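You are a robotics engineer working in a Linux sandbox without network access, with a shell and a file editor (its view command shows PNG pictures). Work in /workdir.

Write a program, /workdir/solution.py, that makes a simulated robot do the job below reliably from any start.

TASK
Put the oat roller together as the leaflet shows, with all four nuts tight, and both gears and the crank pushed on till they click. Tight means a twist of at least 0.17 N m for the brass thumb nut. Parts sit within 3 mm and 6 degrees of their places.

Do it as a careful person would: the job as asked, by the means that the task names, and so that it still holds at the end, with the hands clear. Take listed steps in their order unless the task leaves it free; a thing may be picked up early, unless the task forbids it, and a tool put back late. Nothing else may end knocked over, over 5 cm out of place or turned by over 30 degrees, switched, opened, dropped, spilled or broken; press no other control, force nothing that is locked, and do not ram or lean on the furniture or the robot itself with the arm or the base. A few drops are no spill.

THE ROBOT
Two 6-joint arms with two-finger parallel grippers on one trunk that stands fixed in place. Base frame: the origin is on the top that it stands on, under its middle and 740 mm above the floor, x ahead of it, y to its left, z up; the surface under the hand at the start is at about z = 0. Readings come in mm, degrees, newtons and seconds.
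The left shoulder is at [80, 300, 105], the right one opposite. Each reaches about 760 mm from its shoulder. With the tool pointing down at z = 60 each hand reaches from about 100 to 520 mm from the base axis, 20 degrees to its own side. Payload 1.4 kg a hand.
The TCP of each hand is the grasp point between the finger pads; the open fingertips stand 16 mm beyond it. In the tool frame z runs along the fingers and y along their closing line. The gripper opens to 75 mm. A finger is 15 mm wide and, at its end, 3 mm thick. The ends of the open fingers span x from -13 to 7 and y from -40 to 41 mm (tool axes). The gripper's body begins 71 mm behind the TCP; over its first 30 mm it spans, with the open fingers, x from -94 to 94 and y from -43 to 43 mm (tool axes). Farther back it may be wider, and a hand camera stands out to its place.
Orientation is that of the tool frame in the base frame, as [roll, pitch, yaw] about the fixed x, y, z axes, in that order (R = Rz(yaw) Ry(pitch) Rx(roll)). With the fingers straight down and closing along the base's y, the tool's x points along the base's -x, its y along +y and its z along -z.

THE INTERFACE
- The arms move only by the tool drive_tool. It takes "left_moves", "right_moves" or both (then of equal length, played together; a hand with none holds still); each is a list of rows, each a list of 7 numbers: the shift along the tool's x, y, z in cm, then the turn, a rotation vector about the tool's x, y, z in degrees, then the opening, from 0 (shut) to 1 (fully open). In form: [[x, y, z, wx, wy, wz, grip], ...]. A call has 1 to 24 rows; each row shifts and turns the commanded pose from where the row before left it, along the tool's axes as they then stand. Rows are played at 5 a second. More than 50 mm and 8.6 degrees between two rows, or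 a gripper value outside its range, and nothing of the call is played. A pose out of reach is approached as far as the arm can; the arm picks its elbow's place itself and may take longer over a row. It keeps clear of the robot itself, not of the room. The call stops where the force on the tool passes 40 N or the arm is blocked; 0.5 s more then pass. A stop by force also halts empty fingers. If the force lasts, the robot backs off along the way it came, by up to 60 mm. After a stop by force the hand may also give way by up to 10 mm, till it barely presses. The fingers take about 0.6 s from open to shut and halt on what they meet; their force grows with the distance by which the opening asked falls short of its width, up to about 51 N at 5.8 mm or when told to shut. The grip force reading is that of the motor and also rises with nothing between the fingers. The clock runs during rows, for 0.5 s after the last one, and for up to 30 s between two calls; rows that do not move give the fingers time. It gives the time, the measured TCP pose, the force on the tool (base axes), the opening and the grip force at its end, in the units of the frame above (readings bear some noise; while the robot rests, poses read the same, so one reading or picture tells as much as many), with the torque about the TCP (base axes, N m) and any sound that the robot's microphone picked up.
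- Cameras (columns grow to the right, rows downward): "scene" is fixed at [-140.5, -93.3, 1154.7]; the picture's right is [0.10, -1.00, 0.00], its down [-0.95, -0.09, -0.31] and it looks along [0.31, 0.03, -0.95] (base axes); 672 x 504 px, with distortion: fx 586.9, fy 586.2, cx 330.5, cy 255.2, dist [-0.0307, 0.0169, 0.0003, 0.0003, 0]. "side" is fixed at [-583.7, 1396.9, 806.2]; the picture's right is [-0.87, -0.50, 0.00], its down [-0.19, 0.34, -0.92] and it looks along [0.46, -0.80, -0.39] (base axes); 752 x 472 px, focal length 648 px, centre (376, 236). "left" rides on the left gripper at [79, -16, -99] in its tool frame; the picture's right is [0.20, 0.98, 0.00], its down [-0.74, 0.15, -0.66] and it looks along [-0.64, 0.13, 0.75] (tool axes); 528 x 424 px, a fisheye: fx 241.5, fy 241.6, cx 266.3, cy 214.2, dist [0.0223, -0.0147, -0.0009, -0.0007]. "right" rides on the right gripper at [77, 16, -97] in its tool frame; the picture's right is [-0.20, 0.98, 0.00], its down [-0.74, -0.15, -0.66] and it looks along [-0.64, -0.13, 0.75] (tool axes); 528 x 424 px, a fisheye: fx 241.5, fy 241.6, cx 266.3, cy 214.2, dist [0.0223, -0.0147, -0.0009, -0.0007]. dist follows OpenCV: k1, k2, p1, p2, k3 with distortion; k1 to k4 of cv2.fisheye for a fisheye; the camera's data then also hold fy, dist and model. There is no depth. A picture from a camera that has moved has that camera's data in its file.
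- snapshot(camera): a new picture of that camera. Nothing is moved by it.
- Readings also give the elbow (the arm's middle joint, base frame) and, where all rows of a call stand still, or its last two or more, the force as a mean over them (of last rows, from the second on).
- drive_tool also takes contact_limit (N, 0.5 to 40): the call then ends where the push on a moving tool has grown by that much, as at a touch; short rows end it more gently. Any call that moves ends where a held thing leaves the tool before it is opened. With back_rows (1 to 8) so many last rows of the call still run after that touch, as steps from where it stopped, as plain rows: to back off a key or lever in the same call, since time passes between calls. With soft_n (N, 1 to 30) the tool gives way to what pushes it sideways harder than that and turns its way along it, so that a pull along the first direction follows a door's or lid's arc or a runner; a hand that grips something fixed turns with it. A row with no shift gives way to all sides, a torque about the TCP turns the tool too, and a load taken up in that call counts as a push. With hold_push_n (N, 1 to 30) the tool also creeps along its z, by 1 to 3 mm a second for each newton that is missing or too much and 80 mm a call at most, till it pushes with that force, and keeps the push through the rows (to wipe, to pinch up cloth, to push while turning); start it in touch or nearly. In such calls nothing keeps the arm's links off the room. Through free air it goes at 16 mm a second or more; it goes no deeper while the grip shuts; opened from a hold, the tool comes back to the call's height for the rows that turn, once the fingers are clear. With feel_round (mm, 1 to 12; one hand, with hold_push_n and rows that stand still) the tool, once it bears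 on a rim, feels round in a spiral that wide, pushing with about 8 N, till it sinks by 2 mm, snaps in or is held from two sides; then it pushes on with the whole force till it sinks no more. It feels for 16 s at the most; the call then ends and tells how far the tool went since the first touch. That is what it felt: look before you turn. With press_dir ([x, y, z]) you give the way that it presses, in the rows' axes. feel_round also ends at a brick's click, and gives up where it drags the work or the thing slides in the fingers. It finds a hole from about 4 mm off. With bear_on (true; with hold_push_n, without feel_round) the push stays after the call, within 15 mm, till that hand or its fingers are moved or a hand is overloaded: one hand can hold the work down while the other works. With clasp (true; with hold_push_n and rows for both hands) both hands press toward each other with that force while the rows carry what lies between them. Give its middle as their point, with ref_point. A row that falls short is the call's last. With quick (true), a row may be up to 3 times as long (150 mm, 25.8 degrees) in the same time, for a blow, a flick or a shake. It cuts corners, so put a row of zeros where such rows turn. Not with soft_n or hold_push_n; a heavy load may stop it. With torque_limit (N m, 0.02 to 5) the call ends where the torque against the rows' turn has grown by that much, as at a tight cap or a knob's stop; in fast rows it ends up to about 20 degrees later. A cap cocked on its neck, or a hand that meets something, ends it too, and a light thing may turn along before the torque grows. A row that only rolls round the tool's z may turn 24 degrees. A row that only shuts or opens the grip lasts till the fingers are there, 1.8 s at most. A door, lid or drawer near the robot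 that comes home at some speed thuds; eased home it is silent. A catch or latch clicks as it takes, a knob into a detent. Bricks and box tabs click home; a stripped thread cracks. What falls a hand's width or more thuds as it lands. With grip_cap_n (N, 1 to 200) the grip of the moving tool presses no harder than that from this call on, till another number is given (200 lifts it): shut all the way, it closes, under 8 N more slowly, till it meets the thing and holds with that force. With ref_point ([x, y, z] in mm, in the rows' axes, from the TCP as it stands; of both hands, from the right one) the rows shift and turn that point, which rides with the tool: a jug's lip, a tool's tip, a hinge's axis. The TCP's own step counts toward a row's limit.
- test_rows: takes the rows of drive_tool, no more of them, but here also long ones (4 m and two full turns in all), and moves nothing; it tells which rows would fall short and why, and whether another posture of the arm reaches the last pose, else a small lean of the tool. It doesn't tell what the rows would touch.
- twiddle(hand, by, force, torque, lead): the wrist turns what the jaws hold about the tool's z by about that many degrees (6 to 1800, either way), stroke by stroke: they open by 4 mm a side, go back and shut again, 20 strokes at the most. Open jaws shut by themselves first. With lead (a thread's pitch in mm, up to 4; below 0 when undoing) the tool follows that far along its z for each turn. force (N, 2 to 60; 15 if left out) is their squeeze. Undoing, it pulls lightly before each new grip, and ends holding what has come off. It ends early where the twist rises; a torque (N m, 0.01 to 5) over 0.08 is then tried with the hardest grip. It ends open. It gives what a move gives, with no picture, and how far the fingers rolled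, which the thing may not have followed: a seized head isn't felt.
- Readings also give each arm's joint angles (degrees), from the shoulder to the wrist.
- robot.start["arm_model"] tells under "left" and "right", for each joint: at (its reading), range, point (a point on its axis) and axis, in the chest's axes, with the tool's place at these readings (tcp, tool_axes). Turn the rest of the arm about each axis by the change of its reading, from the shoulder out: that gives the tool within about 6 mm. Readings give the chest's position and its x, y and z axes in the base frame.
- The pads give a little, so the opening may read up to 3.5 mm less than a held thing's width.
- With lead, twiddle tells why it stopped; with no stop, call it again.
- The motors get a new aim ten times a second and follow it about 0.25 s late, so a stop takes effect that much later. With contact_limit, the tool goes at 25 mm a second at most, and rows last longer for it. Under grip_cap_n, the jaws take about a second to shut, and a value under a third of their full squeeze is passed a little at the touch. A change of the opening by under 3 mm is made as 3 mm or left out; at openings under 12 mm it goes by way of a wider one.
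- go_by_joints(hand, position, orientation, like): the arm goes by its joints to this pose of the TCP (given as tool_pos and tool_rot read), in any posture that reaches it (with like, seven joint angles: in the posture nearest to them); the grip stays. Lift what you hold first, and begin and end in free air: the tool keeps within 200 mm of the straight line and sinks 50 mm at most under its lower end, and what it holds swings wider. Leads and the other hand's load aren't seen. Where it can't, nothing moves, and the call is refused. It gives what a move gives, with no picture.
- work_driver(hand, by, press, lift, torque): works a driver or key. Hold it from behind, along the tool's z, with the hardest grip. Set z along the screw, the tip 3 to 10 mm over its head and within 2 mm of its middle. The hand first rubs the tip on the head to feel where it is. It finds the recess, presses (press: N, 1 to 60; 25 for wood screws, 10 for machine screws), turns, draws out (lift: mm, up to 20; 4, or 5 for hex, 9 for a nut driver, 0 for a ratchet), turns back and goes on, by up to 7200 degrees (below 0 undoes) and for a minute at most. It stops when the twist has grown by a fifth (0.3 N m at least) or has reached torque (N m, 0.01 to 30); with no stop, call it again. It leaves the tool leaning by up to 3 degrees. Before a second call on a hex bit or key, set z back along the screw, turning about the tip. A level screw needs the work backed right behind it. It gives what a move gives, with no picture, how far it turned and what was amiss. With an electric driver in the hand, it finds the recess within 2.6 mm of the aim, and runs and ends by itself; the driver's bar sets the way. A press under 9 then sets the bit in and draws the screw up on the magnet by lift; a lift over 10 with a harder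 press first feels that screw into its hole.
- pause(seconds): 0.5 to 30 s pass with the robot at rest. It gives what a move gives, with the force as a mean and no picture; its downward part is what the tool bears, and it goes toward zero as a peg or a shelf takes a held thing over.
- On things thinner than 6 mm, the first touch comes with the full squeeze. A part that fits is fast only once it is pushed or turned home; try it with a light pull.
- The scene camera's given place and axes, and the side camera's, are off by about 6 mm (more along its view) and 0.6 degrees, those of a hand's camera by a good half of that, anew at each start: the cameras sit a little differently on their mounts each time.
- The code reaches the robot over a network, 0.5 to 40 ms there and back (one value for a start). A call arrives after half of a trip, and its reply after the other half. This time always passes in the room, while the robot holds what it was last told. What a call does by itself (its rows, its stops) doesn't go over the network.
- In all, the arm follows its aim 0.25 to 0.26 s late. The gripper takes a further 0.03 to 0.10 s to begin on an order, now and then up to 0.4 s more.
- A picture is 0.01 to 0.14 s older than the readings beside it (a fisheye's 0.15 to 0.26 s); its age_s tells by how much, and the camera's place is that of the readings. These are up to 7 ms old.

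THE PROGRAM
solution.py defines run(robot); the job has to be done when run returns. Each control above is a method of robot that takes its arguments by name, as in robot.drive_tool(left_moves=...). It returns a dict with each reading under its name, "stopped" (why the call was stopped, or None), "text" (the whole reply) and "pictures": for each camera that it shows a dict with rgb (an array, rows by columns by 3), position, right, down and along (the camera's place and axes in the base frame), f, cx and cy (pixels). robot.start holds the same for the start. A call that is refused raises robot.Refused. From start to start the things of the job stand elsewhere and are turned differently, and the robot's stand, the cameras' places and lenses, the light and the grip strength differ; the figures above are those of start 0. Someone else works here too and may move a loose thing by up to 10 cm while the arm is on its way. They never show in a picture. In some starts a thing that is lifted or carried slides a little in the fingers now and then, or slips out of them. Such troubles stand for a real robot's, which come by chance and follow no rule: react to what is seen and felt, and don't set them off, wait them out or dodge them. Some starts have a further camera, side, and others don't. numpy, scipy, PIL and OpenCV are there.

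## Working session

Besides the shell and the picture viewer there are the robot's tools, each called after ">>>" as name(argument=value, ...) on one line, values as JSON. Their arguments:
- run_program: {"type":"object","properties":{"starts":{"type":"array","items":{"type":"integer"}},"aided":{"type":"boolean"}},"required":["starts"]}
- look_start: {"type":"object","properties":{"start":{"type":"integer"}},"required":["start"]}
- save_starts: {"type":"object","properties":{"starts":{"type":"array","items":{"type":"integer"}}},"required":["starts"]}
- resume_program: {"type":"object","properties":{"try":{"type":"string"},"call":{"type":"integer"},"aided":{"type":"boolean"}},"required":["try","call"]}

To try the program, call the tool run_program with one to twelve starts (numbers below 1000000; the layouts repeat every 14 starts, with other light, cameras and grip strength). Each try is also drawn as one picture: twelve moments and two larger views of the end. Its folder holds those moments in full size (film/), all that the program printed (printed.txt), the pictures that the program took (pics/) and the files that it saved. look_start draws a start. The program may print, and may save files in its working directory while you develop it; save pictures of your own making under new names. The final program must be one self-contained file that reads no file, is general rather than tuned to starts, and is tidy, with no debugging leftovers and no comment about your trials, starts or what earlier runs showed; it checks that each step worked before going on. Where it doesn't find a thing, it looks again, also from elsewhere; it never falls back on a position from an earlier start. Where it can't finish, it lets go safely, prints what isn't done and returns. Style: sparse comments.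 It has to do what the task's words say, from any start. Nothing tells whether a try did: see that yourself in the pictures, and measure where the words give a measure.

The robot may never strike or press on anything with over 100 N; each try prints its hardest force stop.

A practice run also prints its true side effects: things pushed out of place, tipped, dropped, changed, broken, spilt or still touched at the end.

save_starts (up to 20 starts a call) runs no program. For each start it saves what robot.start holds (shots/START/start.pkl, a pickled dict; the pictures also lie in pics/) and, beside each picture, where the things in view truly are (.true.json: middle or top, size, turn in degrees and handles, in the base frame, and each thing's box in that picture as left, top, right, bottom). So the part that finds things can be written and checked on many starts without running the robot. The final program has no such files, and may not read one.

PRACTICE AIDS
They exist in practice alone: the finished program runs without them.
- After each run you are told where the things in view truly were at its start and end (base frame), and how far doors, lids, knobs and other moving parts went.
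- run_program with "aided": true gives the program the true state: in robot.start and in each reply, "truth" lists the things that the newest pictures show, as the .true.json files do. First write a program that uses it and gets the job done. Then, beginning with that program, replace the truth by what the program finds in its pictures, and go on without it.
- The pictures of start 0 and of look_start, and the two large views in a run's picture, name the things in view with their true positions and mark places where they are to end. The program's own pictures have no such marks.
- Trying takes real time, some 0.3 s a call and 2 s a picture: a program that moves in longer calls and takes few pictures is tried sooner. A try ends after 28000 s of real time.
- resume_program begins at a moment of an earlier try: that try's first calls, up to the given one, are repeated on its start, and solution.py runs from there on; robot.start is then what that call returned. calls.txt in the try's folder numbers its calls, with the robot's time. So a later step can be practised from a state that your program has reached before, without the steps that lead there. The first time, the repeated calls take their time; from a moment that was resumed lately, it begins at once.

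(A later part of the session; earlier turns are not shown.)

>>> run_program(starts=[140,141,142,143,144,145,146,147,148,150,151,153])

```text
start 140: the program ran to its end; ended at 1870 s after 969 calls; force stops 0; side effects: none; picture: runs/036_start140/film.png
truly, at the start (base frame, mm): oat roller base middle [205.0, -101.0, 62.0], turned 3.0 degrees; side frame middle [300.0, 202.0, 41.0], turned -70.0 degrees; bearing bar middle [394.0, 218.0, 11.0], turned -4.0 degrees; side frame middle [124.0, 23.0, 41.0], turned 73.0 degrees; bearing bar middle [230.0, 408.0, 11.0], turned -134.0 degrees; fluted roller middle [275.0, -310.0, 26.0], turned -169.0 degrees; black roller middle [333.0, -292.0, 26.0], turned -169.0 degrees; oat hopper middle [429.0, -135.0, 38.0], turned 166.0 degrees; hopper lid middle [290.0, -485.0, 17.0], turned -42.0 degrees; flake box middle [473.0, 33.0, 20.0], turned -166.0 degrees; brass gear middle [190.0, -245.0, 6.0], turned 75.0 degrees; white gear middle [477.0, -321.0, 6.0], turned 146.0 degrees; roller crank middle [127.0, -444.0, 11.0], turned 2.0 degrees; brass thumb nut middle [343.0, 98.0, 8.0], turned 111.0 degrees; brass thumb nut middle [253.0, 102.0, 8.0], turned 91.0 degrees; brass thumb nut middle [256.0, 324.0, 8.0], turned 29.0 degrees
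truly, at the end (base frame, mm): oat roller base middle [341.0, -49.0, 62.0], turned -166.0 degrees; side frame middle [297.0, -59.0, 61.0], turned -166.0 degrees; bearing bar middle [378.0, -38.0, 112.0], turned 15.0 degrees; side frame middle [385.0, -37.0, 61.0], turned 15.0 degrees; bearing bar middle [304.0, -58.0, 112.0], turned -166.0 degrees; fluted roller middle [325.0, -36.0, 96.0], turned 104.0 degrees; black roller middle [339.0, -65.0, 96.0], turned 105.0 degrees; oat hopper middle [341.0, -48.0, 150.0], turned -166.0 degrees; hopper lid middle [341.0, -49.0, 198.0], turned 14.0 degrees; flake box middle [339.0, -41.0, 40.0], turned -165.0 degrees; brass gear middle [285.0, -46.0, 96.0], turned 104.0 degrees; white gear middle [293.0, -78.0, 96.0], turned -75.0 degrees; roller crank middle [248.0, -56.0, 69.0], turned -73.0 degrees; brass thumb nut middle [313.0, -99.0, 119.0], turned 96.0 degrees; brass thumb nut middle [389.0, -79.0, 119.0], turned 51.0 degrees; brass thumb nut middle [368.0, 2.0, 119.0], turned -106.0 degrees
Trying again: the nut slipped out of the fingers
Trying again: a pose is out of reach
Trying again: the brass gear slipped out of the fingers
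The oat roller is put together.

start 141: the program ran to its end; ended at 1679 s after 896 calls; force stops 0; side effects: none; picture: runs/036_start141/film.png
truly, at the start (base frame, mm): oat roller base middle [343.0, 227.0, 62.0], turned -125.0 degrees; side frame middle [523.0, 149.0, 41.0], turned -133.0 degrees; bearing bar middle [589.0, 205.0, 11.0], turned 48.0 degrees; side frame middle [653.0, 359.0, 41.0], turned -40.0 degrees; bearing bar middle [304.0, 498.0, 11.0], turned 7.0 degrees; fluted roller middle [112.0, 68.0, 26.0], turned 131.0 degrees; black roller middle [157.0, 27.0, 26.0], turned 131.0 degrees; oat hopper middle [334.0, -85.0, 38.0], turned 122.0 degrees; hopper lid middle [215.0, -257.0, 17.0], turned -114.0 degrees; flake box middle [454.0, 33.0, 20.0], turned 172.0 degrees; brass gear middle [51.0, 91.0, 6.0], turned -161.0 degrees; white gear middle [-56.0, -104.0, 6.0], turned 1.0 degrees; roller crank middle [51.0, -141.0, 11.0], turned -37.0 degrees; brass thumb nut middle [585.0, 423.0, 8.0], turned 36.0 degrees; brass thumb nut middle [681.0, 239.0, 8.0], turned -45.0 degrees; brass thumb nut middle [387.0, 394.0, 8.0], turned 23.0 degrees
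truly, at the end (base frame, mm): oat roller base middle [346.0, 81.0, 62.0], turned -156.0 degrees; side frame middle [304.0, 64.0, 61.0], turned -156.0 degrees; bearing bar middle [381.0, 98.0, 112.0], turned 24.0 degrees; side frame middle [387.0, 100.0, 61.0], turned 24.0 degrees; bearing bar middle [311.0, 66.0, 112.0], turned -156.0 degrees; fluted roller middle [327.0, 92.0, 96.0], turned 114.0 degrees; black roller middle [347.0, 65.0, 96.0], turned 114.0 degrees; oat hopper middle [346.0, 82.0, 150.0], turned 24.0 degrees; hopper lid middle [346.0, 82.0, 198.0], turned 24.0 degrees; flake box middle [342.0, 88.0, 40.0], turned -156.0 degrees; brass gear middle [290.0, 75.0, 96.0], turned 114.0 degrees; white gear middle [303.0, 45.0, 96.0], turned 114.0 degrees; roller crank middle [256.0, 57.0, 69.0], turned -66.0 degrees; brass thumb nut middle [365.0, 135.0, 119.0], turned -16.0 degrees; brass thumb nut middle [399.0, 59.0, 119.0], turned -126.0 degrees; brass thumb nut middle [294.0, 104.0, 119.0], turned -45.0 degrees
Trying again: the frame slipped out of the fingers
Trying again: the frame slipped out of the fingers
Trying again: the frame slipped out of the fingers
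Trying again: the nut slipped out of the fingers
Trying again: the right arm was stopped on its way: out of reach
Not done: the crank does not hang straight

start 142: the program ran to its end; ended at 1785 s after 946 calls; force stops 0; side effects: none; picture: runs/036_start142/film.png
truly, at the start (base frame, mm): oat roller base middle [230.0, -333.0, 62.0], turned -63.0 degrees; side frame middle [411.0, -301.0, 41.0], turned 164.0 degrees; bearing bar middle [491.0, 61.0, 11.0], turned -33.0 degrees; side frame middle [162.0, -134.0, 41.0], turned 101.0 degrees; bearing bar middle [190.0, -7.0, 11.0], turned -65.0 degrees; fluted roller middle [274.0, -544.0, 26.0], turned 172.0 degrees; black roller middle [334.0, -545.0, 26.0], turned 172.0 degrees; oat hopper middle [528.0, -543.0, 38.0], turned 63.0 degrees; hopper lid middle [464.0, -728.0, 17.0], turned 178.0 degrees; flake box middle [448.0, -84.0, 20.0], turned 50.0 degrees; brass gear middle [54.0, -605.0, 6.0], turned -77.0 degrees; white gear middle [103.0, -523.0, 6.0], turned -141.0 degrees; roller crank middle [206.0, -777.0, 11.0], turned 5.0 degrees; brass thumb nut middle [300.0, -186.0, 8.0], turned -15.0 degrees; brass thumb nut middle [330.0, -20.0, 8.0], turned 141.0 degrees; brass thumb nut middle [157.0, 86.0, 8.0], turned 179.0 degrees
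truly, at the end (base frame, mm): oat roller base middle [315.0, 17.0, 62.0], turned -138.0 degrees; side frame middle [281.0, -13.0, 61.0], turned -138.0 degrees; bearing bar middle [287.0, -9.0, 112.0], turned -138.0 degrees; side frame middle [348.0, 47.0, 61.0], turned 42.0 degrees; bearing bar middle [344.0, 42.0, 112.0], turned -138.0 degrees; fluted roller middle [294.0, 20.0, 96.0], turned 132.0 degrees; black roller middle [321.0, 2.0, 96.0], turned 133.0 degrees; oat hopper middle [315.0, 17.0, 150.0], turned 42.0 degrees; hopper lid middle [316.0, 17.0, 198.0], turned -138.0 degrees; flake box middle [310.0, 23.0, 40.0], turned -138.0 degrees; brass gear middle [264.0, -8.0, 96.0], turned 132.0 degrees; white gear middle [285.0, -31.0, 96.0], turned -47.0 degrees; roller crank middle [236.0, -33.0, 69.0], turned 131.0 degrees; brass thumb nut middle [372.0, 12.0, 119.0], turned -19.0 degrees; brass thumb nut middle [315.0, 74.0, 119.0], turned 134.0 degrees; brass thumb nut middle [258.0, 21.0, 119.0], turned 168.0 degrees
The oat roller is put together.

start 143: the program ran to its end; ended at 2012 s after 1115 calls; force stops 0; side effects: none; picture: runs/036_start143/film.png
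truly, at the start (base frame, mm): oat roller base middle [371.0, -335.0, 62.0], turned 164.0 degrees; side frame middle [186.0, -350.0, 41.0], turned 126.0 degrees; bearing bar middle [456.0, 66.0, 11.0], turned 79.0 degrees; side frame middle [130.0, -116.0, 41.0], turned -37.0 degrees; bearing bar middle [298.0, -109.0, 11.0], turned -16.0 degrees; fluted roller middle [251.0, -536.0, 26.0], turned 168.0 degrees; black roller middle [311.0, -542.0, 26.0], turned 168.0 degrees; oat hopper middle [421.0, -506.0, 38.0], turned 13.0 degrees; hopper lid middle [600.0, -564.0, 17.0], turned -8.0 degrees; flake box middle [440.0, -118.0, 20.0], turned 157.0 degrees; brass gear middle [102.0, -506.0, 6.0], turned 124.0 degrees; white gear middle [424.0, -619.0, 6.0], turned -175.0 degrees; roller crank middle [338.0, -805.0, 11.0], turned -13.0 degrees; brass thumb nut middle [330.0, 28.0, 8.0], turned 180.0 degrees; brass thumb nut middle [151.0, -253.0, 8.0], turned -53.0 degrees; brass thumb nut middle [337.0, 144.0, 8.0], turned -15.0 degrees
truly, at the end (base frame, mm): oat roller base middle [388.0, -3.0, 62.0], turned -154.0 degrees; side frame middle [347.0, -23.0, 61.0], turned -154.0 degrees; bearing bar middle [422.0, 14.0, 112.0], turned 26.0 degrees; side frame middle [428.0, 17.0, 61.0], turned 26.0 degrees; bearing bar middle [354.0, -20.0, 112.0], turned 26.0 degrees; fluted roller middle [369.0, 6.0, 96.0], turned 116.0 degrees; black roller middle [389.0, -20.0, 96.0], turned 116.0 degrees; oat hopper middle [388.0, -2.0, 150.0], turned 27.0 degrees; hopper lid middle [388.0, -1.0, 198.0], turned 27.0 degrees; flake box middle [385.0, 4.0, 40.0], turned -154.0 degrees; brass gear middle [333.0, -12.0, 96.0], turned 116.0 degrees; white gear middle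 [346.0, -41.0, 96.0], turned -64.0 degrees; roller crank middle [298.0, -29.0, 69.0], turned 103.0 degrees; brass thumb nut middle [335.0, 18.0, 119.0], turned 166.0 degrees; brass thumb nut middle [405.0, 52.0, 119.0], turned 25.0 degrees; brass thumb nut middle [441.0, -24.0, 119.0], turned -70.0 degrees
Trying again: the left arm was stopped on its way: out of reach
The oat roller is put together.

start 144: the program ran to its end; ended at 1433 s after 762 calls; force stops 0; side effects: none; picture: runs/036_start144/film.png
truly, at the start (base frame, mm): oat roller base middle [277.0, -183.0, 62.0], turned 179.0 degrees; side frame middle [112.0, -100.0, 41.0], turned 9.0 degrees; bearing bar middle [287.0, 168.0, 11.0], turned -1.0 degrees; side frame middle [475.0, 261.0, 41.0], turned 5.0 degrees; bearing bar middle [337.0, 17.0, 11.0], turned -103.0 degrees; fluted roller middle [233.0, -394.0, 26.0], turned -180.0 degrees; black roller middle [293.0, -386.0, 26.0], turned -180.0 degrees; oat hopper middle [517.0, -214.0, 38.0], turned 57.0 degrees; hopper lid middle [502.0, -442.0, 17.0], turned 65.0 degrees; flake box middle [463.0, -86.0, 20.0], turned -94.0 degrees; brass gear middle [249.0, -666.0, 6.0], turned -7.0 degrees; white gear middle [368.0, -297.0, 6.0], turned 129.0 degrees; roller crank middle [170.0, -580.0, 11.0], turned -16.0 degrees; brass thumb nut middle [201.0, 253.0, 8.0], turned -12.0 degrees; brass thumb nut middle [540.0, 17.0, 8.0], turned 107.0 degrees; brass thumb nut middle [312.0, 274.0, 8.0], turned -173.0 degrees
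truly, at the end (base frame, mm): oat roller base middle [388.0, -14.0, 62.0], turned -155.0 degrees; side frame middle [428.0, 6.0, 61.0], turned 25.0 degrees; bearing bar middle [422.0, 2.0, 112.0], turned 25.0 degrees; side frame middle [346.0, -32.0, 61.0], turned -155.0 degrees; bearing bar middle [353.0, -30.0, 112.0], turned 25.0 degrees; fluted roller middle [369.0, -4.0, 96.0], turned 115.0 degrees; black roller middle [389.0, -31.0, 96.0], turned 115.0 degrees; oat hopper middle [388.0, -15.0, 150.0], turned 25.0 degrees; hopper lid middle [387.0, -15.0, 198.0], turned -155.0 degrees; flake box middle [383.0, -7.0, 40.0], turned -154.0 degrees; brass gear middle [332.0, -22.0, 96.0], turned -65.0 degrees; white gear middle [345.0, -51.0, 96.0], turned -65.0 degrees; roller crank middle [297.0, -38.0, 69.0], turned 113.0 degrees; brass thumb nut middle [441.0, -35.0, 119.0], turned -99.0 degrees; brass thumb nut middle [334.0, 7.0, 119.0], turned 78.0 degrees; brass thumb nut middle [405.0, 41.0, 119.0], turned 169.0 degrees
The oat roller is put together.

start 145: the program ran to its end; ended at 1507 s after 770 calls; force stops 0; side effects: none; picture: runs/036_start145/film.png
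truly, at the start (base frame, mm): oat roller base middle [322.0, -45.0, 62.0], turned -84.0 degrees; side frame middle [128.0, -88.0, 41.0], turned -92.0 degrees; bearing bar middle [193.0, 460.0, 11.0], turned 100.0 degrees; side frame middle [495.0, 232.0, 41.0], turned -171.0 degrees; bearing bar middle [375.0, 371.0, 11.0], turned 146.0 degrees; fluted roller middle [283.0, -274.0, 26.0], turned -146.0 degrees; black roller middle [329.0, -235.0, 26.0], turned -146.0 degrees; oat hopper middle [513.0, -103.0, 38.0], turned 162.0 degrees; hopper lid middle [477.0, -357.0, 17.0], turned -170.0 degrees; flake box middle [328.0, 190.0, 20.0], turned -1.0 degrees; brass gear middle [95.0, -161.0, 6.0], turned 26.0 degrees; white gear middle [309.0, -497.0, 6.0], turned 122.0 degrees; roller crank middle [173.0, -416.0, 11.0], turned 16.0 degrees; brass thumb nut middle [254.0, 171.0, 8.0], turned -136.0 degrees; brass thumb nut middle [129.0, 36.0, 8.0], turned 114.0 degrees; brass thumb nut middle [518.0, 418.0, 8.0], turned -179.0 degrees
truly, at the end (base frame, mm): oat roller base middle [340.0, -1.0, 62.0], turned -161.0 degrees; side frame middle [297.0, -16.0, 61.0], turned -161.0 degrees; bearing bar middle [376.0, 13.0, 112.0], turned 20.0 degrees; side frame middle [382.0, 14.0, 61.0], turned 19.0 degrees; bearing bar middle [304.0, -14.0, 112.0], turned 19.0 degrees; fluted roller middle [322.0, 9.0, 96.0], turned 110.0 degrees; black roller middle [339.0, -18.0, 96.0], turned 110.0 degrees; oat hopper middle [340.0, 0.0, 150.0], turned -160.0 degrees; hopper lid middle [340.0, 1.0, 198.0], turned -160.0 degrees; flake box middle [337.0, 7.0, 40.0], turned -160.0 degrees; brass gear middle [284.0, -5.0, 96.0], turned 110.0 degrees; white gear middle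 [294.0, -34.0, 96.0], turned 110.0 degrees; roller crank middle [248.0, -18.0, 69.0], turned -69.0 degrees; brass thumb nut middle [390.0, -28.0, 119.0], turned 180.0 degrees; brass thumb nut middle [317.0, -54.0, 119.0], turned 75.0 degrees; brass thumb nut middle [289.0, 25.0, 119.0], turned 84.0 degrees
Trying again: the left arm was stopped on its way: out of reach
Trying again: the right arm was stopped on its way: out of reach
Trying again: the crank is not where it was
The oat roller is put together.

start 146: the program ran to its end; ended at 2127 s after 1123 calls; force stops 0; side effects: none; picture: runs/036_start146/film.png
truly, at the start (base frame, mm): oat roller base middle [347.0, -382.0, 62.0], turned 145.0 degrees; side frame middle [396.0, -151.0, 41.0], turned 142.0 degrees; bearing bar middle [50.0, -97.0, 11.0], turned 106.0 degrees; side frame middle [134.0, 136.0, 41.0], turned 122.0 degrees; bearing bar middle [281.0, -95.0, 11.0], turned 38.0 degrees; fluted roller middle [459.0, -535.0, 26.0], turned -152.0 degrees; black roller middle [509.0, -501.0, 26.0], turned -152.0 degrees; oat hopper middle [466.0, -270.0, 38.0], turned -63.0 degrees; hopper lid middle [815.0, -265.0, 17.0], turned -179.0 degrees; flake box middle [370.0, 47.0, 20.0], turned -168.0 degrees; brass gear middle [557.0, -342.0, 6.0], turned 120.0 degrees; white gear middle [695.0, -644.0, 6.0], turned -35.0 degrees; roller crank middle [642.0, -552.0, 11.0], turned 40.0 degrees; brass thumb nut middle [130.0, -52.0, 8.0], turned 90.0 degrees; brass thumb nut middle [287.0, -238.0, 8.0], turned -80.0 degrees; brass thumb nut middle [231.0, 122.0, 8.0], turned 95.0 degrees
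truly, at the end (base frame, mm): oat roller base middle [368.0, -32.0, 62.0], turned -164.0 degrees; side frame middle [325.0, -44.0, 61.0], turned -164.0 degrees; bearing bar middle [332.0, -43.0, 112.0], turned -164.0 degrees; side frame middle [411.0, -19.0, 61.0], turned 16.0 degrees; bearing bar middle [405.0, -23.0, 112.0], turned 16.0 degrees; fluted roller middle [351.0, -20.0, 96.0], turned 106.0 degrees; black roller middle [367.0, -49.0, 96.0], turned -74.0 degrees; oat hopper middle [369.0, -33.0, 150.0], turned 16.0 degrees; hopper lid middle [369.0, -32.0, 198.0], turned -164.0 degrees; flake box middle [365.0, -25.0, 40.0], turned -164.0 degrees; brass gear middle [312.0, -31.0, 96.0], turned 106.0 degrees; white gear middle [321.0, -62.0, 96.0], turned 106.0 degrees; roller crank middle [275.0, -42.0, 69.0], turned -73.0 degrees; brass thumb nut middle [319.0, -3.0, 119.0], turned 142.0 degrees; brass thumb nut middle [417.0, -62.0, 119.0], turned -1.0 degrees; brass thumb nut middle [342.0, -83.0, 119.0], turned 36.0 degrees
Trying again: the bar is not where it was
Trying again: the base is not where it was
Trying again: the black roller slipped out of the fingers
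Trying again: the hopper slipped out of the fingers
The oat roller is put together.

start 147: the program ran to its end; ended at 2078 s after 1099 calls; force stops 0; side effects: none; picture: runs/036_start147/film.png
truly, at the start (base frame, mm): oat roller base middle [703.0, -115.0, 62.0], turned 42.0 degrees; side frame middle [320.0, -213.0, 41.0], turned -88.0 degrees; bearing bar middle [345.0, 214.0, 11.0], turned -18.0 degrees; side frame middle [148.0, 1.0, 41.0], turned -143.0 degrees; bearing bar middle [-65.0, 127.0, 11.0], turned 33.0 degrees; fluted roller middle [557.0, -321.0, 26.0], turned -112.0 degrees; black roller middle [573.0, -262.0, 26.0], turned -112.0 degrees; oat hopper middle [424.0, -101.0, 38.0], turned 121.0 degrees; hopper lid middle [693.0, -438.0, 17.0], turned -46.0 degrees; flake box middle [449.0, 107.0, 20.0], turned -144.0 degrees; brass gear middle [456.0, -215.0, 6.0], turned -83.0 degrees; white gear middle [357.0, -358.0, 6.0], turned -174.0 degrees; roller crank middle [573.0, -528.0, 11.0], turned 38.0 degrees; brass thumb nut middle [114.0, -108.0, 8.0], turned 134.0 degrees; brass thumb nut middle [235.0, -122.0, 8.0], turned 141.0 degrees; brass thumb nut middle [323.0, -55.0, 8.0], turned 141.0 degrees
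truly, at the end (base frame, mm): oat roller base middle [382.0, -52.0, 62.0], turned -154.0 degrees; side frame middle [423.0, -31.0, 61.0], turned 26.0 degrees; bearing bar middle [416.0, -35.0, 112.0], turned 26.0 degrees; side frame middle [342.0, -71.0, 61.0], turned -154.0 degrees; bearing bar middle [348.0, -68.0, 112.0], turned 26.0 degrees; fluted roller middle [363.0, -43.0, 96.0], turned 116.0 degrees; black roller middle [384.0, -68.0, 96.0], turned 116.0 degrees; oat hopper middle [382.0, -51.0, 150.0], turned 25.0 degrees; hopper lid middle [383.0, -51.0, 198.0], turned 25.0 degrees; flake box middle [378.0, -45.0, 40.0], turned -154.0 degrees; brass gear middle [327.0, -61.0, 96.0], turned 116.0 degrees; white gear middle [341.0, -89.0, 96.0], turned 116.0 degrees; roller crank middle [292.0, -77.0, 69.0], turned 116.0 degrees; brass thumb nut middle [399.0, 3.0, 119.0], turned 171.0 degrees; brass thumb nut middle [366.0, -107.0, 119.0], turned 102.0 degrees; brass thumb nut middle [436.0, -72.0, 119.0], turned 178.0 degrees
Trying again: the right arm was stopped on its way: out of reach
Trying again: the crank slipped out of the fingers
Trying again: the crank is not where it was
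Trying again: the hopper does not go in
The oat roller is put together.

start 148: the program ran to its end; ended at 1896 s after 1010 calls; force stops 0; side effects: none; picture: runs/036_start148/film.png
truly, at the start (base frame, mm): oat roller base middle [239.0, -421.0, 62.0], turned 168.0 degrees; side frame middle [372.0, -182.0, 41.0], turned -29.0 degrees; bearing bar middle [163.0, 77.0, 11.0], turned -17.0 degrees; side frame middle [149.0, -104.0, 41.0], turned -29.0 degrees; bearing bar middle [92.0, -44.0, 11.0], turned -20.0 degrees; fluted roller middle [408.0, -536.0, 26.0], turned -155.0 degrees; black roller middle [459.0, -504.0, 26.0], turned -155.0 degrees; oat hopper middle [543.0, -381.0, 38.0], turned -31.0 degrees; hopper lid middle [664.0, -296.0, 17.0], turned -108.0 degrees; flake box middle [292.0, -3.0, 20.0], turned 162.0 degrees; brass gear middle [776.0, -459.0, 6.0], turned -163.0 degrees; white gear middle [721.0, -414.0, 6.0], turned 162.0 degrees; roller crank middle [693.0, -569.0, 11.0], turned 33.0 degrees; brass thumb nut middle [189.0, -164.0, 8.0], turned 86.0 degrees; brass thumb nut middle [53.0, 60.0, 8.0], turned 52.0 degrees; brass thumb nut middle [303.0, -122.0, 8.0], turned 143.0 degrees
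truly, at the end (base frame, mm): oat roller base middle [350.0, -88.0, 62.0], turned -177.0 degrees; side frame middle [305.0, -89.0, 61.0], turned -177.0 degrees; bearing bar middle [389.0, -87.0, 112.0], turned 2.0 degrees; side frame middle [395.0, -85.0, 61.0], turned 3.0 degrees; bearing bar middle [312.0, -90.0, 112.0], turned -177.0 degrees; fluted roller middle [336.0, -71.0, 96.0], turned -87.0 degrees; black roller middle [345.0, -103.0, 96.0], turned 93.0 degrees; oat hopper middle [351.0, -88.0, 150.0], turned 3.0 degrees; hopper lid middle [350.0, -87.0, 198.0], turned 3.0 degrees; flake box middle [351.0, -80.0, 40.0], turned -177.0 degrees; brass gear middle [295.0, -73.0, 96.0], turned -87.0 degrees; white gear middle [297.0, -105.0, 96.0], turned -87.0 degrees; roller crank middle [258.0, -78.0, 69.0], turned -87.0 degrees; brass thumb nut middle [309.0, -48.0, 119.0], turned 76.0 degrees; brass thumb nut middle [387.0, -44.0, 119.0], turned 111.0 degrees; brass thumb nut middle [391.0, -128.0, 119.0], turned -150.0 degrees
Trying again: the fluted roller is not where it was
The oat roller is put together.

start 150: the program ran to its end; ended at 1714 s after 905 calls; force stops 0; side effects: none; picture: runs/036_start150/film.png
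truly, at the start (base frame, mm): oat roller base middle [481.0, -222.0, 62.0], turned -42.0 degrees; side frame middle [162.0, -246.0, 41.0], turned 44.0 degrees; bearing bar middle [347.0, -368.0, 11.0], turned -92.0 degrees; side frame middle [169.0, 202.0, 41.0], turned 89.0 degrees; bearing bar middle [328.0, 71.0, 11.0], turned -56.0 degrees; fluted roller middle [607.0, -400.0, 26.0], turned -114.0 degrees; black roller middle [625.0, -342.0, 26.0], turned -114.0 degrees; oat hopper middle [566.0, -74.0, 38.0], turned -57.0 degrees; hopper lid middle [824.0, -309.0, 17.0], turned -35.0 degrees; flake box middle [395.0, -34.0, 20.0], turned 43.0 degrees; brass gear middle [501.0, -407.0, 6.0], turned 44.0 degrees; white gear middle [377.0, -534.0, 6.0], turned -149.0 degrees; roller crank middle [676.0, -565.0, 11.0], turned 46.0 degrees; brass thumb nut middle [227.0, -47.0, 8.0], turned -180.0 degrees; brass thumb nut middle [477.0, 42.0, 8.0], turned -54.0 degrees; brass thumb nut middle [302.0, -296.0, 8.0], turned 174.0 degrees
truly, at the end (base frame, mm): oat roller base middle [378.0, -71.0, 62.0], turned -164.0 degrees; side frame middle [334.0, -83.0, 61.0], turned -164.0 degrees; bearing bar middle [341.0, -82.0, 112.0], turned 16.0 degrees; side frame middle [421.0, -58.0, 61.0], turned 16.0 degrees; bearing bar middle [414.0, -61.0, 112.0], turned 16.0 degrees; fluted roller middle [361.0, -59.0, 96.0], turned 106.0 degrees; black roller middle [376.0, -88.0, 96.0], turned 106.0 degrees; oat hopper middle [378.0, -71.0, 150.0], turned -163.0 degrees; hopper lid middle [378.0, -70.0, 198.0], turned 17.0 degrees; flake box middle [376.0, -63.0, 40.0], turned -164.0 degrees; brass gear middle [321.0, -70.0, 96.0], turned -74.0 degrees; white gear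 middle [330.0, -101.0, 96.0], turned -74.0 degrees; roller crank middle [285.0, -81.0, 69.0], turned -70.0 degrees; brass thumb nut middle [352.0, -122.0, 119.0], turned 127.0 degrees; brass thumb nut middle [329.0, -41.0, 119.0], turned -97.0 degrees; brass thumb nut middle [404.0, -20.0, 119.0], turned -113.0 degrees
Trying again: the bar is not where it was
The oat roller is put together.

start 151: the program ran to its end; ended at 1853 s after 971 calls; force stops 0; side effects: none; picture: runs/036_start151/film.png
truly, at the start (base frame, mm): oat roller base middle [288.0, -434.0, 62.0], turned -157.0 degrees; side frame middle [160.0, -213.0, 41.0], turned -40.0 degrees; bearing bar middle [139.0, 52.0, 11.0], turned -107.0 degrees; side frame middle [97.0, -120.0, 41.0], turned -113.0 degrees; bearing bar middle [298.0, -128.0, 11.0], turned -89.0 degrees; fluted roller middle [427.0, -568.0, 26.0], turned -162.0 degrees; black roller middle [482.0, -542.0, 26.0], turned -162.0 degrees; oat hopper middle [694.0, -324.0, 38.0], turned -145.0 degrees; hopper lid middle [764.0, -534.0, 17.0], turned 108.0 degrees; flake box middle [453.0, -271.0, 20.0], turned 108.0 degrees; brass gear middle [532.0, -408.0, 6.0], turned 120.0 degrees; white gear middle [701.0, -676.0, 6.0], turned -70.0 degrees; roller crank middle [552.0, -639.0, 11.0], turned 34.0 degrees; brass thumb nut middle [19.0, 120.0, 8.0], turned -29.0 degrees; brass thumb nut middle [399.0, -20.0, 8.0], turned -35.0 degrees; brass thumb nut middle [292.0, 122.0, 8.0], turned -176.0 degrees
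truly, at the end (base frame, mm): oat roller base middle [334.0, -112.0, 62.0], turned 149.0 degrees; side frame middle [373.0, -135.0, 61.0], turned -31.0 degrees; bearing bar middle [301.0, -92.0, 112.0], turned -31.0 degrees; side frame middle [294.0, -90.0, 61.0], turned 149.0 degrees; bearing bar middle [367.0, -133.0, 112.0], turned -30.0 degrees; fluted roller middle [330.0, -92.0, 96.0], turned 60.0 degrees; black roller middle [320.0, -123.0, 96.0], turned 60.0 degrees; oat hopper middle [334.0, -113.0, 150.0], turned -31.0 degrees; hopper lid middle [335.0, -113.0, 198.0], turned 149.0 degrees; flake box middle [338.0, -106.0, 40.0], turned 149.0 degrees; brass gear middle [295.0, -72.0, 96.0], turned -120.0 degrees; white gear middle [279.0, -99.0, 96.0], turned 60.0 degrees; roller crank middle [262.0, -53.0, 69.0], turned -119.0 degrees; brass thumb nut middle [389.0, -96.0, 119.0], turned -123.0 degrees; brass thumb nut middle [346.0, -168.0, 119.0], turned -109.0 degrees; brass thumb nut middle [321.0, -56.0, 119.0], turned 164.0 degrees
Trying again: the base is not where it was
Trying again: the bar is not where it was
Trying again: a pose is out of reach
Trying again: the right arm was stopped on its way: out of reach
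Trying again: the right arm was stopped on its way: out of reach
The oat roller is put together.

start 153: the program ran to its end; ended at 1755 s after 921 calls; force stops 0; side effects: none; picture: runs/036_start153/film.png
truly, at the start (base frame, mm): oat roller base middle [498.0, -59.0, 62.0], turned 46.0 degrees; side frame middle [263.0, -83.0, 41.0], turned -118.0 degrees; bearing bar middle [269.0, -317.0, 11.0], turned -127.0 degrees; side frame middle [119.0, -17.0, 41.0], turned -48.0 degrees; bearing bar middle [89.0, 105.0, 11.0], turned 144.0 degrees; fluted roller middle [455.0, -325.0, 26.0], turned -118.0 degrees; black roller middle [477.0, -269.0, 26.0], turned -118.0 degrees; oat hopper middle [684.0, -110.0, 38.0], turned 40.0 degrees; hopper lid middle [742.0, -273.0, 17.0], turned 1.0 degrees; flake box middle [389.0, 45.0, 20.0], turned 142.0 degrees; brass gear middle [555.0, -212.0, 6.0], turned 144.0 degrees; white gear middle [323.0, -260.0, 6.0], turned -14.0 degrees; roller crank middle [760.0, -437.0, 11.0], turned 54.0 degrees; brass thumb nut middle [166.0, -163.0, 8.0], turned -11.0 degrees; brass thumb nut middle [188.0, 325.0, 8.0], turned 95.0 degrees; brass thumb nut middle [189.0, 65.0, 8.0], turned 16.0 degrees
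truly, at the end (base frame, mm): oat roller base middle [353.0, 57.0, 62.0], turned -152.0 degrees; side frame middle [312.0, 36.0, 61.0], turned -152.0 degrees; bearing bar middle [386.0, 74.0, 112.0], turned -152.0 degrees; side frame middle [392.0, 78.0, 61.0], turned 28.0 degrees; bearing bar middle [319.0, 38.0, 112.0], turned 28.0 degrees; fluted roller middle [334.0, 65.0, 96.0], turned 118.0 degrees; black roller middle [355.0, 40.0, 96.0], turned 118.0 degrees; oat hopper middle [353.0, 57.0, 150.0], turned 27.0 degrees; hopper lid middle [353.0, 57.0, 198.0], turned 27.0 degrees; flake box middle [350.0, 64.0, 40.0], turned -152.0 degrees; brass gear middle [297.0, 46.0, 96.0], turned 118.0 degrees; white gear middle [312.0, 18.0, 96.0], turned -62.0 degrees; roller crank middle [263.0, 29.0, 69.0], turned 117.0 degrees; brass thumb nut middle [298.0, 76.0, 119.0], turned 14.0 degrees; brass thumb nut middle [407.0, 38.0, 119.0], turned 123.0 degrees; brass thumb nut middle [338.0, 1.0, 119.0], turned -9.0 degrees
Trying again: the nut slipped out of the fingers
Trying again: the white gear is not where it was
Trying again: the brass gear slipped out of the fingers
The oat roller is put together.
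```

```bash
cd /workdir; cp solution.py /tmp/sol_036.py; for s in 140 141 142 143 144 145 146 147 148 150 151 153; do echo "$s snaps $(grep -c "heard.*snap" runs/036_start$s/log.txt) other: $(grep -o "heard[^']*" runs/036_start$s/log.txt | grep -v snap | sort | uniq -c | tr '\n' ';' | cut -c1-200) $(grep END runs/036_start$s/log.txt) $(grep SWING runs/036_start$s/log.txt | awk '{printf "%.1f ",$4}')"; done; sed -n '/CHECKPOINT crank/,/CHECKPOINT hopper/p' runs/036_start141/log.txt | cut -c1-220 | tail -60
```

```text
140 snaps 3 other:  969 3466 END [] 14.5 0.8 
141 snaps 3 other:  896 3216 END ['the crank does not hang straight'] 6.7 6.7 6.6 
142 snaps 3 other:  946 3236 END [] -0.1 
143 snaps 3 other:  1115 3631 END [] 14.0 3.6 2.5 
144 snaps 3 other:  762 2923 END [] 0.3 
145 snaps 3 other:  770 2939 END [] 15.0 0.4 
146 snaps 3 other:       1 heard: thud; 1123 3778 END [] 1.7 
147 snaps 3 other:  1099 3734 END [] 1.6 
148 snaps 3 other:  1010 3485 END [] 5.2 5.3 4.7 
150 snaps 3 other:  905 3164 END [] -0.5 
151 snaps 3 other:  971 3344 END [] 38.3 38.3 38.3 23.0 1.8 
153 snaps 3 other:  921 3268 END [] 5.5 0.2 
786 2966   look right pic786 [0.7 0.1] lid81 hop87 cra74 cra58
786 2966 in hand [ -4.7 -10.7  -2.1   1.    0.3  -3.9] 0.7626873352992724 F [-1.27 -1.63 -1.05] [ 0.01 -0.01  0.04]
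786 2966 CARRY crank 0.4 tool z [ 0.01  0.2  -0.98]
788 2969   look right pic788 [0.6 0.2] bas68 lid94 hop85 cra68 cra69
788 2969 in hand [ -4.8 -15.   -2.1   2.2   0.2  -5.3] 0.7229752499655506 F [ 1.12  1.57 -0.54] [-0.03 -0.06 -0.04]
788 2969 CARRY crank 0.3 tool z [ 0.04  0.27 -0.96]
790 2972   look right pic790 [0.1 0.1] bas76 lid94 hop85 cra69 cra70
790 2972 in hand [ -4.7 -18.   -2.4   2.9   0.2  -6.2] 0.70235035028342 F [ 1.39  2.27 -0.58] [ 0.   -0.01 -0.02]
795 2980   look right pic795 [0.2 0. ] bas78 lid90 hop84 cra68 cra70 F67
796 2981   scene bas85 lid-- hop88 fra85 fra60 cra77 flu74 bla78 box67 cra29 bar83 bar83 whi86 bra66 nut87 nut87 nut85 nut87
796 2981 GONE crank False 0.29047672274792863 [219. -93.  11.]
797 2982   scene bas86 lid-- hop88 fra84 fra64 cra77 flu74 bla81 box67 cra31 bar83 bar83 whi85 bra67 nut87 nut87 nut86 nut87
797 2983 find crank [262. -76.] 154 1.00
799 2988   look right pic799 [0.5 0.2] bas58 lid94 hop72 fra100 fra75 cra79 flu76 bla71 box77 bar84 bar89 whi75 bra73 nut94 nut87 F93
799 2989 find crank [262. -76.] 154 1.00
799 2990 FETCH crank 0 [5.8] [4.0, 4.4, 4.6]
799 2990 PICK crank right [262. -76.  11.] tool z [ 0.45 -0.22 -0.87] x [-0.78  0.38 -0.5 ] centre [ 40.  -0. -55.] cost 1.3 5.82 6
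801 2995   look right pic801 [0.6 0.2] bas57 lid57 hop69 fra71 cra63 box75 cra85 bar74 whi65 bra50 nut73 nut83 F91
803 2998   look right pic803 [0.7 0.1] bas57 lid52 hop71 fra77 cra60 box68 cra81 bar90 whi65 nut72 F84
804 2999 settle [-0.52 -0.1  -0.02]
805 3000 closed 21.0 for 22 rel [ 0.1  0.2  0.1  0.3 -0.3 -0.2]
807 3004   look right pic807 [0.5 0.1] bas61 lid58 hop81 fra76 cra98 box84 cra80 bar92 whi69 nut75
807 3004 in hand [ 0.3 -0.  -0.2  0.5  0.1  0.7] 0.821388541618202 F [-0.2   0.52 -1.77] [-0.03  0.   -0.02]
807 3004 CARRY crank 2.7 tool z [ 0.16  0.88 -0.44]
809 3011   look right pic809 [0.3 0.1] bas75 hop81 fra82 cra53 box89 cra67 bar70 whi66 bra48 nut84 nut92
809 3011 in hand [ 0.2  0.5 -0.1  0.  -0.   1.5] 0.6695447929187152 F [-1.56 -1.   -0.27] [-0.01  0.   -0.02]
811 3014   look right pic811 [0.4 0.2] bas74 hop83 fra89 cra55 box64 cra65 bar76 whi62 bra48 nut83 nut85
811 3015 in hand [ 0.1  0.5 -0.1 -0.1 -0.1  1.7] 0.6572599715417667 F [-2.1  -1.18 -0.38] [-0.01 -0.02 -0.03]
817 3022 settle [-0.    0.52 -0.06]
818 3027 bite [0. 0.] left 4.3 of 13 F [-1.51 -1.45 -0.23] [-0.04  0.03 -0.01] off [-0.2 -0.1 -0.   4.3  0.1 -0. ] None
819 3036 push 6 F 8.1 [-8.57 -5.89 -0.94] [ 0.23 -0.35 -0.05] off [ 0.68 -1.13 -0.13] 0.4 False
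820 3044 push 12 F 7.4 [-8.08 -5.23 -1.48] [ 0.13 -0.32  0.25] off [ 2.32 -1.26 -0.07] 0.7 False
821 3052    ! ['heard: snap']
821 3052 push 18 F 15.6 [-15.77  -8.11   1.28] [-0.07 -0.37  0.22] off [ 5.09 -1.39 -0.28] 1.5 True
825 3072   look right pic825 [0.4 0.1] bas58 hop68 fra85 fra72 cra57 box83 bar83 whi66 bra49 nut94 nut96 F29
825 3072 starts [0.72 0.69 0.68 0.69 0.69 0.68]
825 3072 MISFIT crank 0.693380063276721 [0.7 0.4 0.4 6.7] [ 6.7  0.1  0.4  0.7 -0.4  0.1]
825 3072 MISFIT crank 0.693380063276721 [0.7 0.4 0.4 6.7] [ 6.7  0.1  0.4  0.7 -0.4  0.1]
825 3072 MISFIT crank 0.693380063276721 [0.7 0.4 0.4 6.7] [ 6.7  0.1  0.4  0.7 -0.4  0.1]
826 3073 STEP OK fit ['crank'] clock 1569.1
826 3073 SWING 6.725710319159707
826 3074 POISE right 1.3281638649399317 [-0.01  0.94 -0.34] [ 0.41 -0.91  0.  ]
828 3077   look right pic828 [0.5 0.2] bas54 fra78 cra60 box79 cra65 whi68 bra38 nut88
832 3086   look right pic832 [0.6 0.2] bas51 fra64 cra58 box59 whi80 bra38 nut72
832 3086 starts [0.62 0.59 0.59 0.59 0.59 0.59]
832 3086 MISFIT crank 0.5892629053194947 [0.7 0.5 0.1 6.7] [ 6.7 -0.  -0.1  0.7 -0.4 -0.3]
832 3086 SWING 6.731012628262026
832 3087 POISE right 1.330426710749097 [-0.    0.94 -0.33] [ 0.4  -0.92  0.  ]
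834 3090   look right pic834 [0.2 0.1] bas55 fra69 cra59 box71 cra62 whi64 bra44 nut82
838 3099   look right pic838 [0.1 0.1] bas54 fra80 cra58 box74 whi68 bra37 nut59
838 3100 starts [0.66 0.63 0.63 0.63 0.63 0.63]
838 3100 MISFIT crank 0.6273107241341507 [1.  0.6 0.3 6.6] [ 6.6 -0.   0.3  1.  -0.5 -0.3]
838 3100 SWING 6.638496224785646
838 3100 POISE right 1.3282180667523404 [-0.01  0.94 -0.33] [ 0.4  -0.91  0.  ]
840 3103   look right pic840 [0.1 0. ] bas56 fra78 cra60 box74 cra60 whi68 bra39 nut87
844 3112   look right pic844 [0. 0.] bas54 fra65 cra58 box63 whi60 bra37 nut76
844 3112 starts [0.62 0.58 0.59 0.59 0.59 0.59]
844 3113 MISFIT crank 0.5866017531740157 [1.2 0.5 0.2 6.9] [ 6.9 -0.1  0.2  1.2 -0.4 -0.4]
844 3113 STEP OK hang ['crank'] clock 1597.4
844 3113 CHECKPOINT hopper call 844
```

```bash
cd /workdir; cat src/h_marm.py; sed -n '826,846p' runs/036_start141/calls.txt | cut -c1-260; ls runs/036_start141; grep -A14 "STEP OK fit \['crank" runs/036_start148/log.txt | cut -c1-160; grep -E "POISE|SWING" runs/036_start1{40,43,45,51,53}/log.txt | grep -A1 SWING | cut -c1-160
```

```text
# ---------------------------------------------------------------- moving an arm

UP = np.array([0.0, 0.0, 1.0])
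STIFFNESS = np.array([300, 440, 400, 11, 14.5, 11]) * np.pi / 180


class Trouble(Exception):
    """A step did not work; it may be tried again."""


class Arm(ArmModel):
    """`aim` is the commanded pose as far as it is known, `target` the readings it should lead to."""

    def __init__(self, robot, world, side):
        super().__init__(world, side)
        self.robot, self.clicked, self.hold, self.place = robot, False, None, None
        self.read(robot.start)
        self.target, self.aim, self.grip = self.q, self.chain.forward(self.q), self.opening
        self.push, self.refused = None, []

    def read(self, reply):
        R = Rotation.from_euler('xyz', reply[self.side + '_tool_rot'], degrees=True).as_matrix()
        self.q = self.chain.inverse(pose(R, reply[self.side + '_tool_pos']))[0]
        self.opening = reply[self.side + '_opening']
        self.squeeze = reply[self.side + '_finger_force']  #D
        self.force = np.array(reply.get(self.side + '_mean force', reply[self.side + '_force']), float)
        self.torque = np.array(reply[self.side + '_wrist_torque'], float)
        self.stopped = reply.get('stopped')
        self.clicked |= any(sound in line for line in reply.get('text', '').split('\n') if 'heard' in line for sound in ('snap', 'click'))
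        self.note(reply)  #D

    @property
    def held(self):
        return next((t for t in self.world.things if t.parent is self), None)

    def give(self, q, push=None):
        """How far the soft joints must be aimed beyond q to carry the load and put a (point, force) on it."""
        loads = [push] if push else []
        if self.held and self.load:
            loads.append((apply(self.held.rel, self.held.shape.middle), self.load * UP))
        return sum((self.chain.effort(q, *load) for load in loads), np.zeros(np.shape(q))) / STIFFNESS

    def resync(self):
        self.target, self.push = self.q, None
        self.aim = self.chain.forward(self.q + self.give(self.q))

    def play(self, aims, grips, **options):
        rows, stride = [], 3 if options.get('quick') else 1
        for B, grip in zip(aims, grips):
            d, a = gap(self.aim, B)
            count, A = int(max(d / 48, a / 8.3) / stride) + 1, self.aim
            for k in range(count):
                C = blend(A, B, (k + 1) / count)
                step, self.aim = twist_of(inv(self.aim) @ C), C
                rows.append([*map(float, step[3:] / 10), *map(float, np.degrees(step[:3])), min(grip, 75) / 75])
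        self.grip = grips[-1]
        calls = -(-len(rows) // 24)
        for k in range(calls):
            part = rows[k * len(rows) // calls:(k + 1) * len(rows) // calls]
            reply = self.robot.drive_tool(**{self.side + '_moves': part}, **options)
            self.read(reply)
            if self.held and self.load and self.opening < max(self.hold.width - 6, 0.8):
                self.lose()
            if self.stopped or 'out of reach' in reply['text']:
                self.stopped = self.stopped or 'out of reach'
                self.refused += [self.q] * ('would meet' in reply['text'])
                self.resync()
                return False
        return True

    def lose(self):
        thing, self.load = self.held, 0.0
        self.world.put_on_table(thing, moved(thing.pose, -thing.middle[2] * UP), 30, 30)
        thing.lost = thing.dropped = True
        self.resync()
        raise Trouble('the %s slipped out of the fingers' % thing.kind)

    def follow(self, way, pace=35, trust=0.5, push=None, grip=None, rest=2, **options):
        """Goes through joint waypoints; in free air, `trust` of the remaining error is learnt."""
        way = [self.target, *way]
        Q = np.vstack([np.linspace(a, b, int(np.abs(a - b).max()) + 2) for a, b in zip(way, way[1:])])
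        share = np.linspace(0, 1, len(Q))[:, None]
        Q = Q + share * self.give(Q, push) + (1 - share) * self.give(Q, self.push)
        T = self.chain.forward(Q)
        turns = np.degrees(np.linalg.norm(log_rot(np.swapaxes(T[:-1, :3, :3], 1, 2) @ T[1:, :3, :3]), axis=1))
        time = np.cumsum(np.r_[0, np.maximum(np.linalg.norm(np.diff(T[:, :3, 3], axis=0), axis=1) / pace,
                                             turns / (20 if options.get('quick') else min(7.5, pace / 2))) + 1e-9])
        count = int(time[-1] + 1 + 1.2 * (time[-1] > 1))
        speed = np.minimum(np.minimum(np.arange(count), np.arange(count)[::-1]) + 1, 2.0)
        at = np.cumsum(speed) / speed.sum() * time[-1]
        aims = self.chain.forward(np.stack([np.interp(at, time, joint) for joint in Q.T], -1))
        aims = [*aims, *[aims[-1]] * rest]
        self.target, self.push = way[-1], push
        if not self.play(aims, [self.grip if grip is None else grip] * len(aims), **options):
            return False
        self.aim = blend(self.aim, self.chain.forward(self.q + self.give(self.q, push)), trust)
        return True

    def line(self, T, pace=12, **options):
        A = self.tool_at(self.target)
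        count = int(max(gap(A, T)) / 5) + 1
        Q, margin = self.joints_for(np.array([blend(A, T, (k + 1) / count) for k in range(count)]))
        if margin.min() < -3:
            raise Trouble('a pose is out of reach')
        return self.follow(np.clip(Q, Q_LOW - 1, Q_HIGH + 1), pace, **options)

    def retreat(self, distance=36):
        """Draws the hand back along its fingers, as far as the joints allow."""
        ways = [self.pose @ shift(z=-distance * k) for k in (1, 0.8, 0.6)] + [moved(self.pose, distance * k * UP) for k in (0.7, 0.4)]
        for T in ways:
            if self.joints_for(T)[1] > -2.5:
                return self.line(T, 8)

    def settle(self, T, point, free=UP, within=0.35):
        """Brings a point of the tool frame to where T has it; along `free` a larger error is let pass."""
        def error():
            miss = apply(self.pose, point) - apply(T, point)
            return np.linalg.norm(miss - 0.65 * free * (miss @ free))

        for _ in range(5):
            if error() < within and gap(self.pose, T)[1] < 0.5 or not self.line(T, trust=0.6):
                break
        log('settle', np.round(apply(self.pose, point) - apply(T, point), 2))  #D
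        if error() > 5:
            raise Trouble('the %s hand does not get to its place' % self.side)

    def travel(self, q, grip=None):
        self.grip = max(self.grip, grip or 0)
        way = Room(self).route(self.target, q)
        if way is None:
            raise Trouble('no clear way for the %s arm' % self.side)
        if not self.follow(way[1:], 32 if self.held else 42, grip=grip):
            raise Trouble('the %s arm was stopped on its way: %s' % (self.side, self.stopped))

    def fingers(self, opening, **options):
        return self.play([self.aim] * 2, [opening] * 2, **options)

    def picture(self):
        self.forget_play(np.exp(-np.abs(self.q - self.seen_at).max() / 15))
        self.seen_at = self.q
        return self.robot.snapshot(camera=self.side)['pictures'][self.side]

    def look(self, view=None, skip=None):
        self.view, things = view or View(self.picture()), [t for t in self.world.things if t is not skip]
        before = self.camera  #D
        for _ in range(1 if self.settled else 2):
            tracks = self.world.observe(self, self.view, things, self.held is None and self.opening > 12)
            self.looks += sum(t.quality > 0.5 for t in tracks) > 2
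        self.drawn(tracks, before)  #D
826 1569.9 s snapshot
827 1572.7 s drive_tool
828 1572.7 s snapshot
829 1574.1 s drive_tool
830 1577.2 s drive_tool
831 1579.1 s drive_tool
832 1579.1 s snapshot
833 1581.8 s drive_tool
834 1581.8 s snapshot
835 1583.3 s drive_tool
836 1586.4 s drive_tool
837 1588.3 s drive_tool
838 1588.3 s snapshot
839 1590.9 s drive_tool
840 1591.0 s snapshot
841 1592.4 s drive_tool
842 1595.5 s drive_tool
843 1597.4 s drive_tool
844 1597.4 s snapshot
845 1598.2 s snapshot
846 1604.0 s drive_tool
calls.txt
ck_bar.pkl
ck_black.pkl
ck_box.pkl
ck_brass.pkl
ck_crank.pkl
ck_fluted.pkl
ck_frame.pkl
ck_hopper.pkl
ck_lid.pkl
ck_nut.pkl
ck_white.pkl
film
film.png
log.txt
ov
pics
printed.txt
solution.py
944 3333 STEP OK fit ['crank'] clock 1797.9
944 3333 SWING 5.214417035484223
944 3333 POISE right 1.4330808809971314 [ 0.05  0.97 -0.24] [ 0.06 -1.   -0.  ]
946 3336   look right pic946 [0.3 0.1] bas54 lid76 hop82 fra39 cra74 whi63 bra41 nut98
950 3348   look right pic950 [0.6 0.2] bas57 lid79 hop85 fra49 whi63 bra32 nut98
950 3348 starts [0.8  0.76 0.78 0.76 0.76 0.76]
950 3348 MISFIT crank 0.7706697268485182 [-0.1  0.3  0.3  5.3] [ 5.3 -0.  -0.3 -0.1  0.3 -0. ]
950 3348 SWING 5.254508176519424
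950 3349 POISE right 1.4181047540968605 [ 0.06  0.97 -0.24] [ 0.05 -1.   -0.  ]
952 3352   look right pic952 [0.1 0.1] bas60 lid80 hop83 fra40 cra76 whi65 bra45 nut100
956 3365   look right pic956 [0.1 0.1] bas55 lid76 hop82 fra35 whi60 bra36 nut99
956 3366 starts [0.76 0.75 0.74 0.77 0.77 0.73]
956 3366 MISFIT crank 0.7747727014182798 [0.6 1.2 0.8 4.8] [ 4.7  0.8 -0.3  0.6  1.2 -0.3]
956 3366 SWING 4.694507062938011
956 3368 POISE right 1.414129732197781 [ 0.06  0.97 -0.24] [ 0.04 -1.   -0.  ]
runs/036_start140/log.txt:917 3351 SWING 14.491837253146338
runs/036_start140/log.txt:917 3352 POISE right 1.4663150626493304 [-0.04  0.88 -0.47] [ 0.24 -0.97 -0.  ]
runs/036_start140/log.txt:923 3367 SWING 0.7515440643328345
runs/036_start143/log.txt:303 1420 POISE left 1.2892838452344253 [ 0.28 -0.83 -0.49] [-0.43  0.9  -0.  ]
--
runs/036_start143/log.txt:926 3228 SWING 13.978051209118469
runs/036_start143/log.txt:926 3228 POISE right 1.404608708420806 [-0.36  0.9  -0.25] [ 0.44 -0.9   0.  ]
runs/036_start143/log.txt:932 3246 SWING 3.6324834670363764
runs/036_start143/log.txt:932 3246 POISE right 1.4181904071859432 [-0.34  0.91 -0.25] [ 0.43 -0.9   0.  ]
runs/036_start143/log.txt:938 3259 SWING 2.4926054681304306
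runs/036_start145/log.txt:203 1062 POISE left 1.178647611886088 [ 0.17 -0.97 -0.2 ] [-0.34  0.94  0.  ]
--
runs/036_start145/log.txt:717 2834 SWING 14.978185912040958
runs/036_start145/log.txt:717 2835 POISE right 1.3807715075307228 [-0.26  0.94 -0.24] [ 0.35 -0.94 -0.  ]
runs/036_start145/log.txt:723 2851 SWING 0.4049608152145418
runs/036_start151/log.txt:291 1364 POISE left 1.6622489999540337 [-0.02 -0.81 -0.59] [ 0.5   0.86 -0.  ]
--
runs/036_start151/log.txt:878 3130 SWING 38.344904704646304
runs/036_start151/log.txt:878 3131 POISE right 1.9334406269907227 [ 0.69  0.42 -0.59] [-0.5  -0.87  0.  ]
runs/036_start151/log.txt:881 3136 SWING 38.344904704646304
runs/036_start151/log.txt:881 3137 POISE right 2.169563147481562 [ 0.29  0.41 -0.86] [-0.5  -0.87  0.  ]
runs/036_start151/log.txt:883 3139 SWING 38.344904704646304
runs/036_start151/log.txt:883 3140 POISE right 2.44879621858718 [ 0.08  0.77 -0.63] [-0.5  -0.87  0.  ]
runs/036_start151/log.txt:889 3161 SWING 23.00925906399513
runs/036_start151/log.txt:889 3163 POISE right 2.350605645011157 [ 0.08  0.77 -0.63] [-0.5  -0.87  0.  ]
runs/036_start151/log.txt:897 3186 SWING 1.7552241898000807
runs/036_start153/log.txt:211 1053 POISE left 1.3237273063621087 [ 0.4  -0.88 -0.25] [-0.47  0.88 -0.  ]
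--
runs/036_start153/log.txt:836 3099 SWING 5.452391363029613
runs/036_start153/log.txt:836 3100 POISE right 1.3676470931568094 [-0.09  0.94 -0.34] [ 0.47 -0.88 -0.  ]
runs/036_start153/log.txt:842 3109 SWING 0.23492564911644712
```

```bash
cd /workdir; python3 - <<'EOF'
import cv2,numpy as np
ims=[cv2.imread('runs/036_start141/ov/%d.jpg'%n) for n in (825,828,832,844)]
cv2.imwrite('/tmp/m.png',cv2.resize(np.vstack([np.hstack(ims[:2]),np.hstack(ims[2:])]),None,fx=0.8,fy=0.8,interpolation=cv2.INTER_AREA))
EOF
```

```text
(no output)
```

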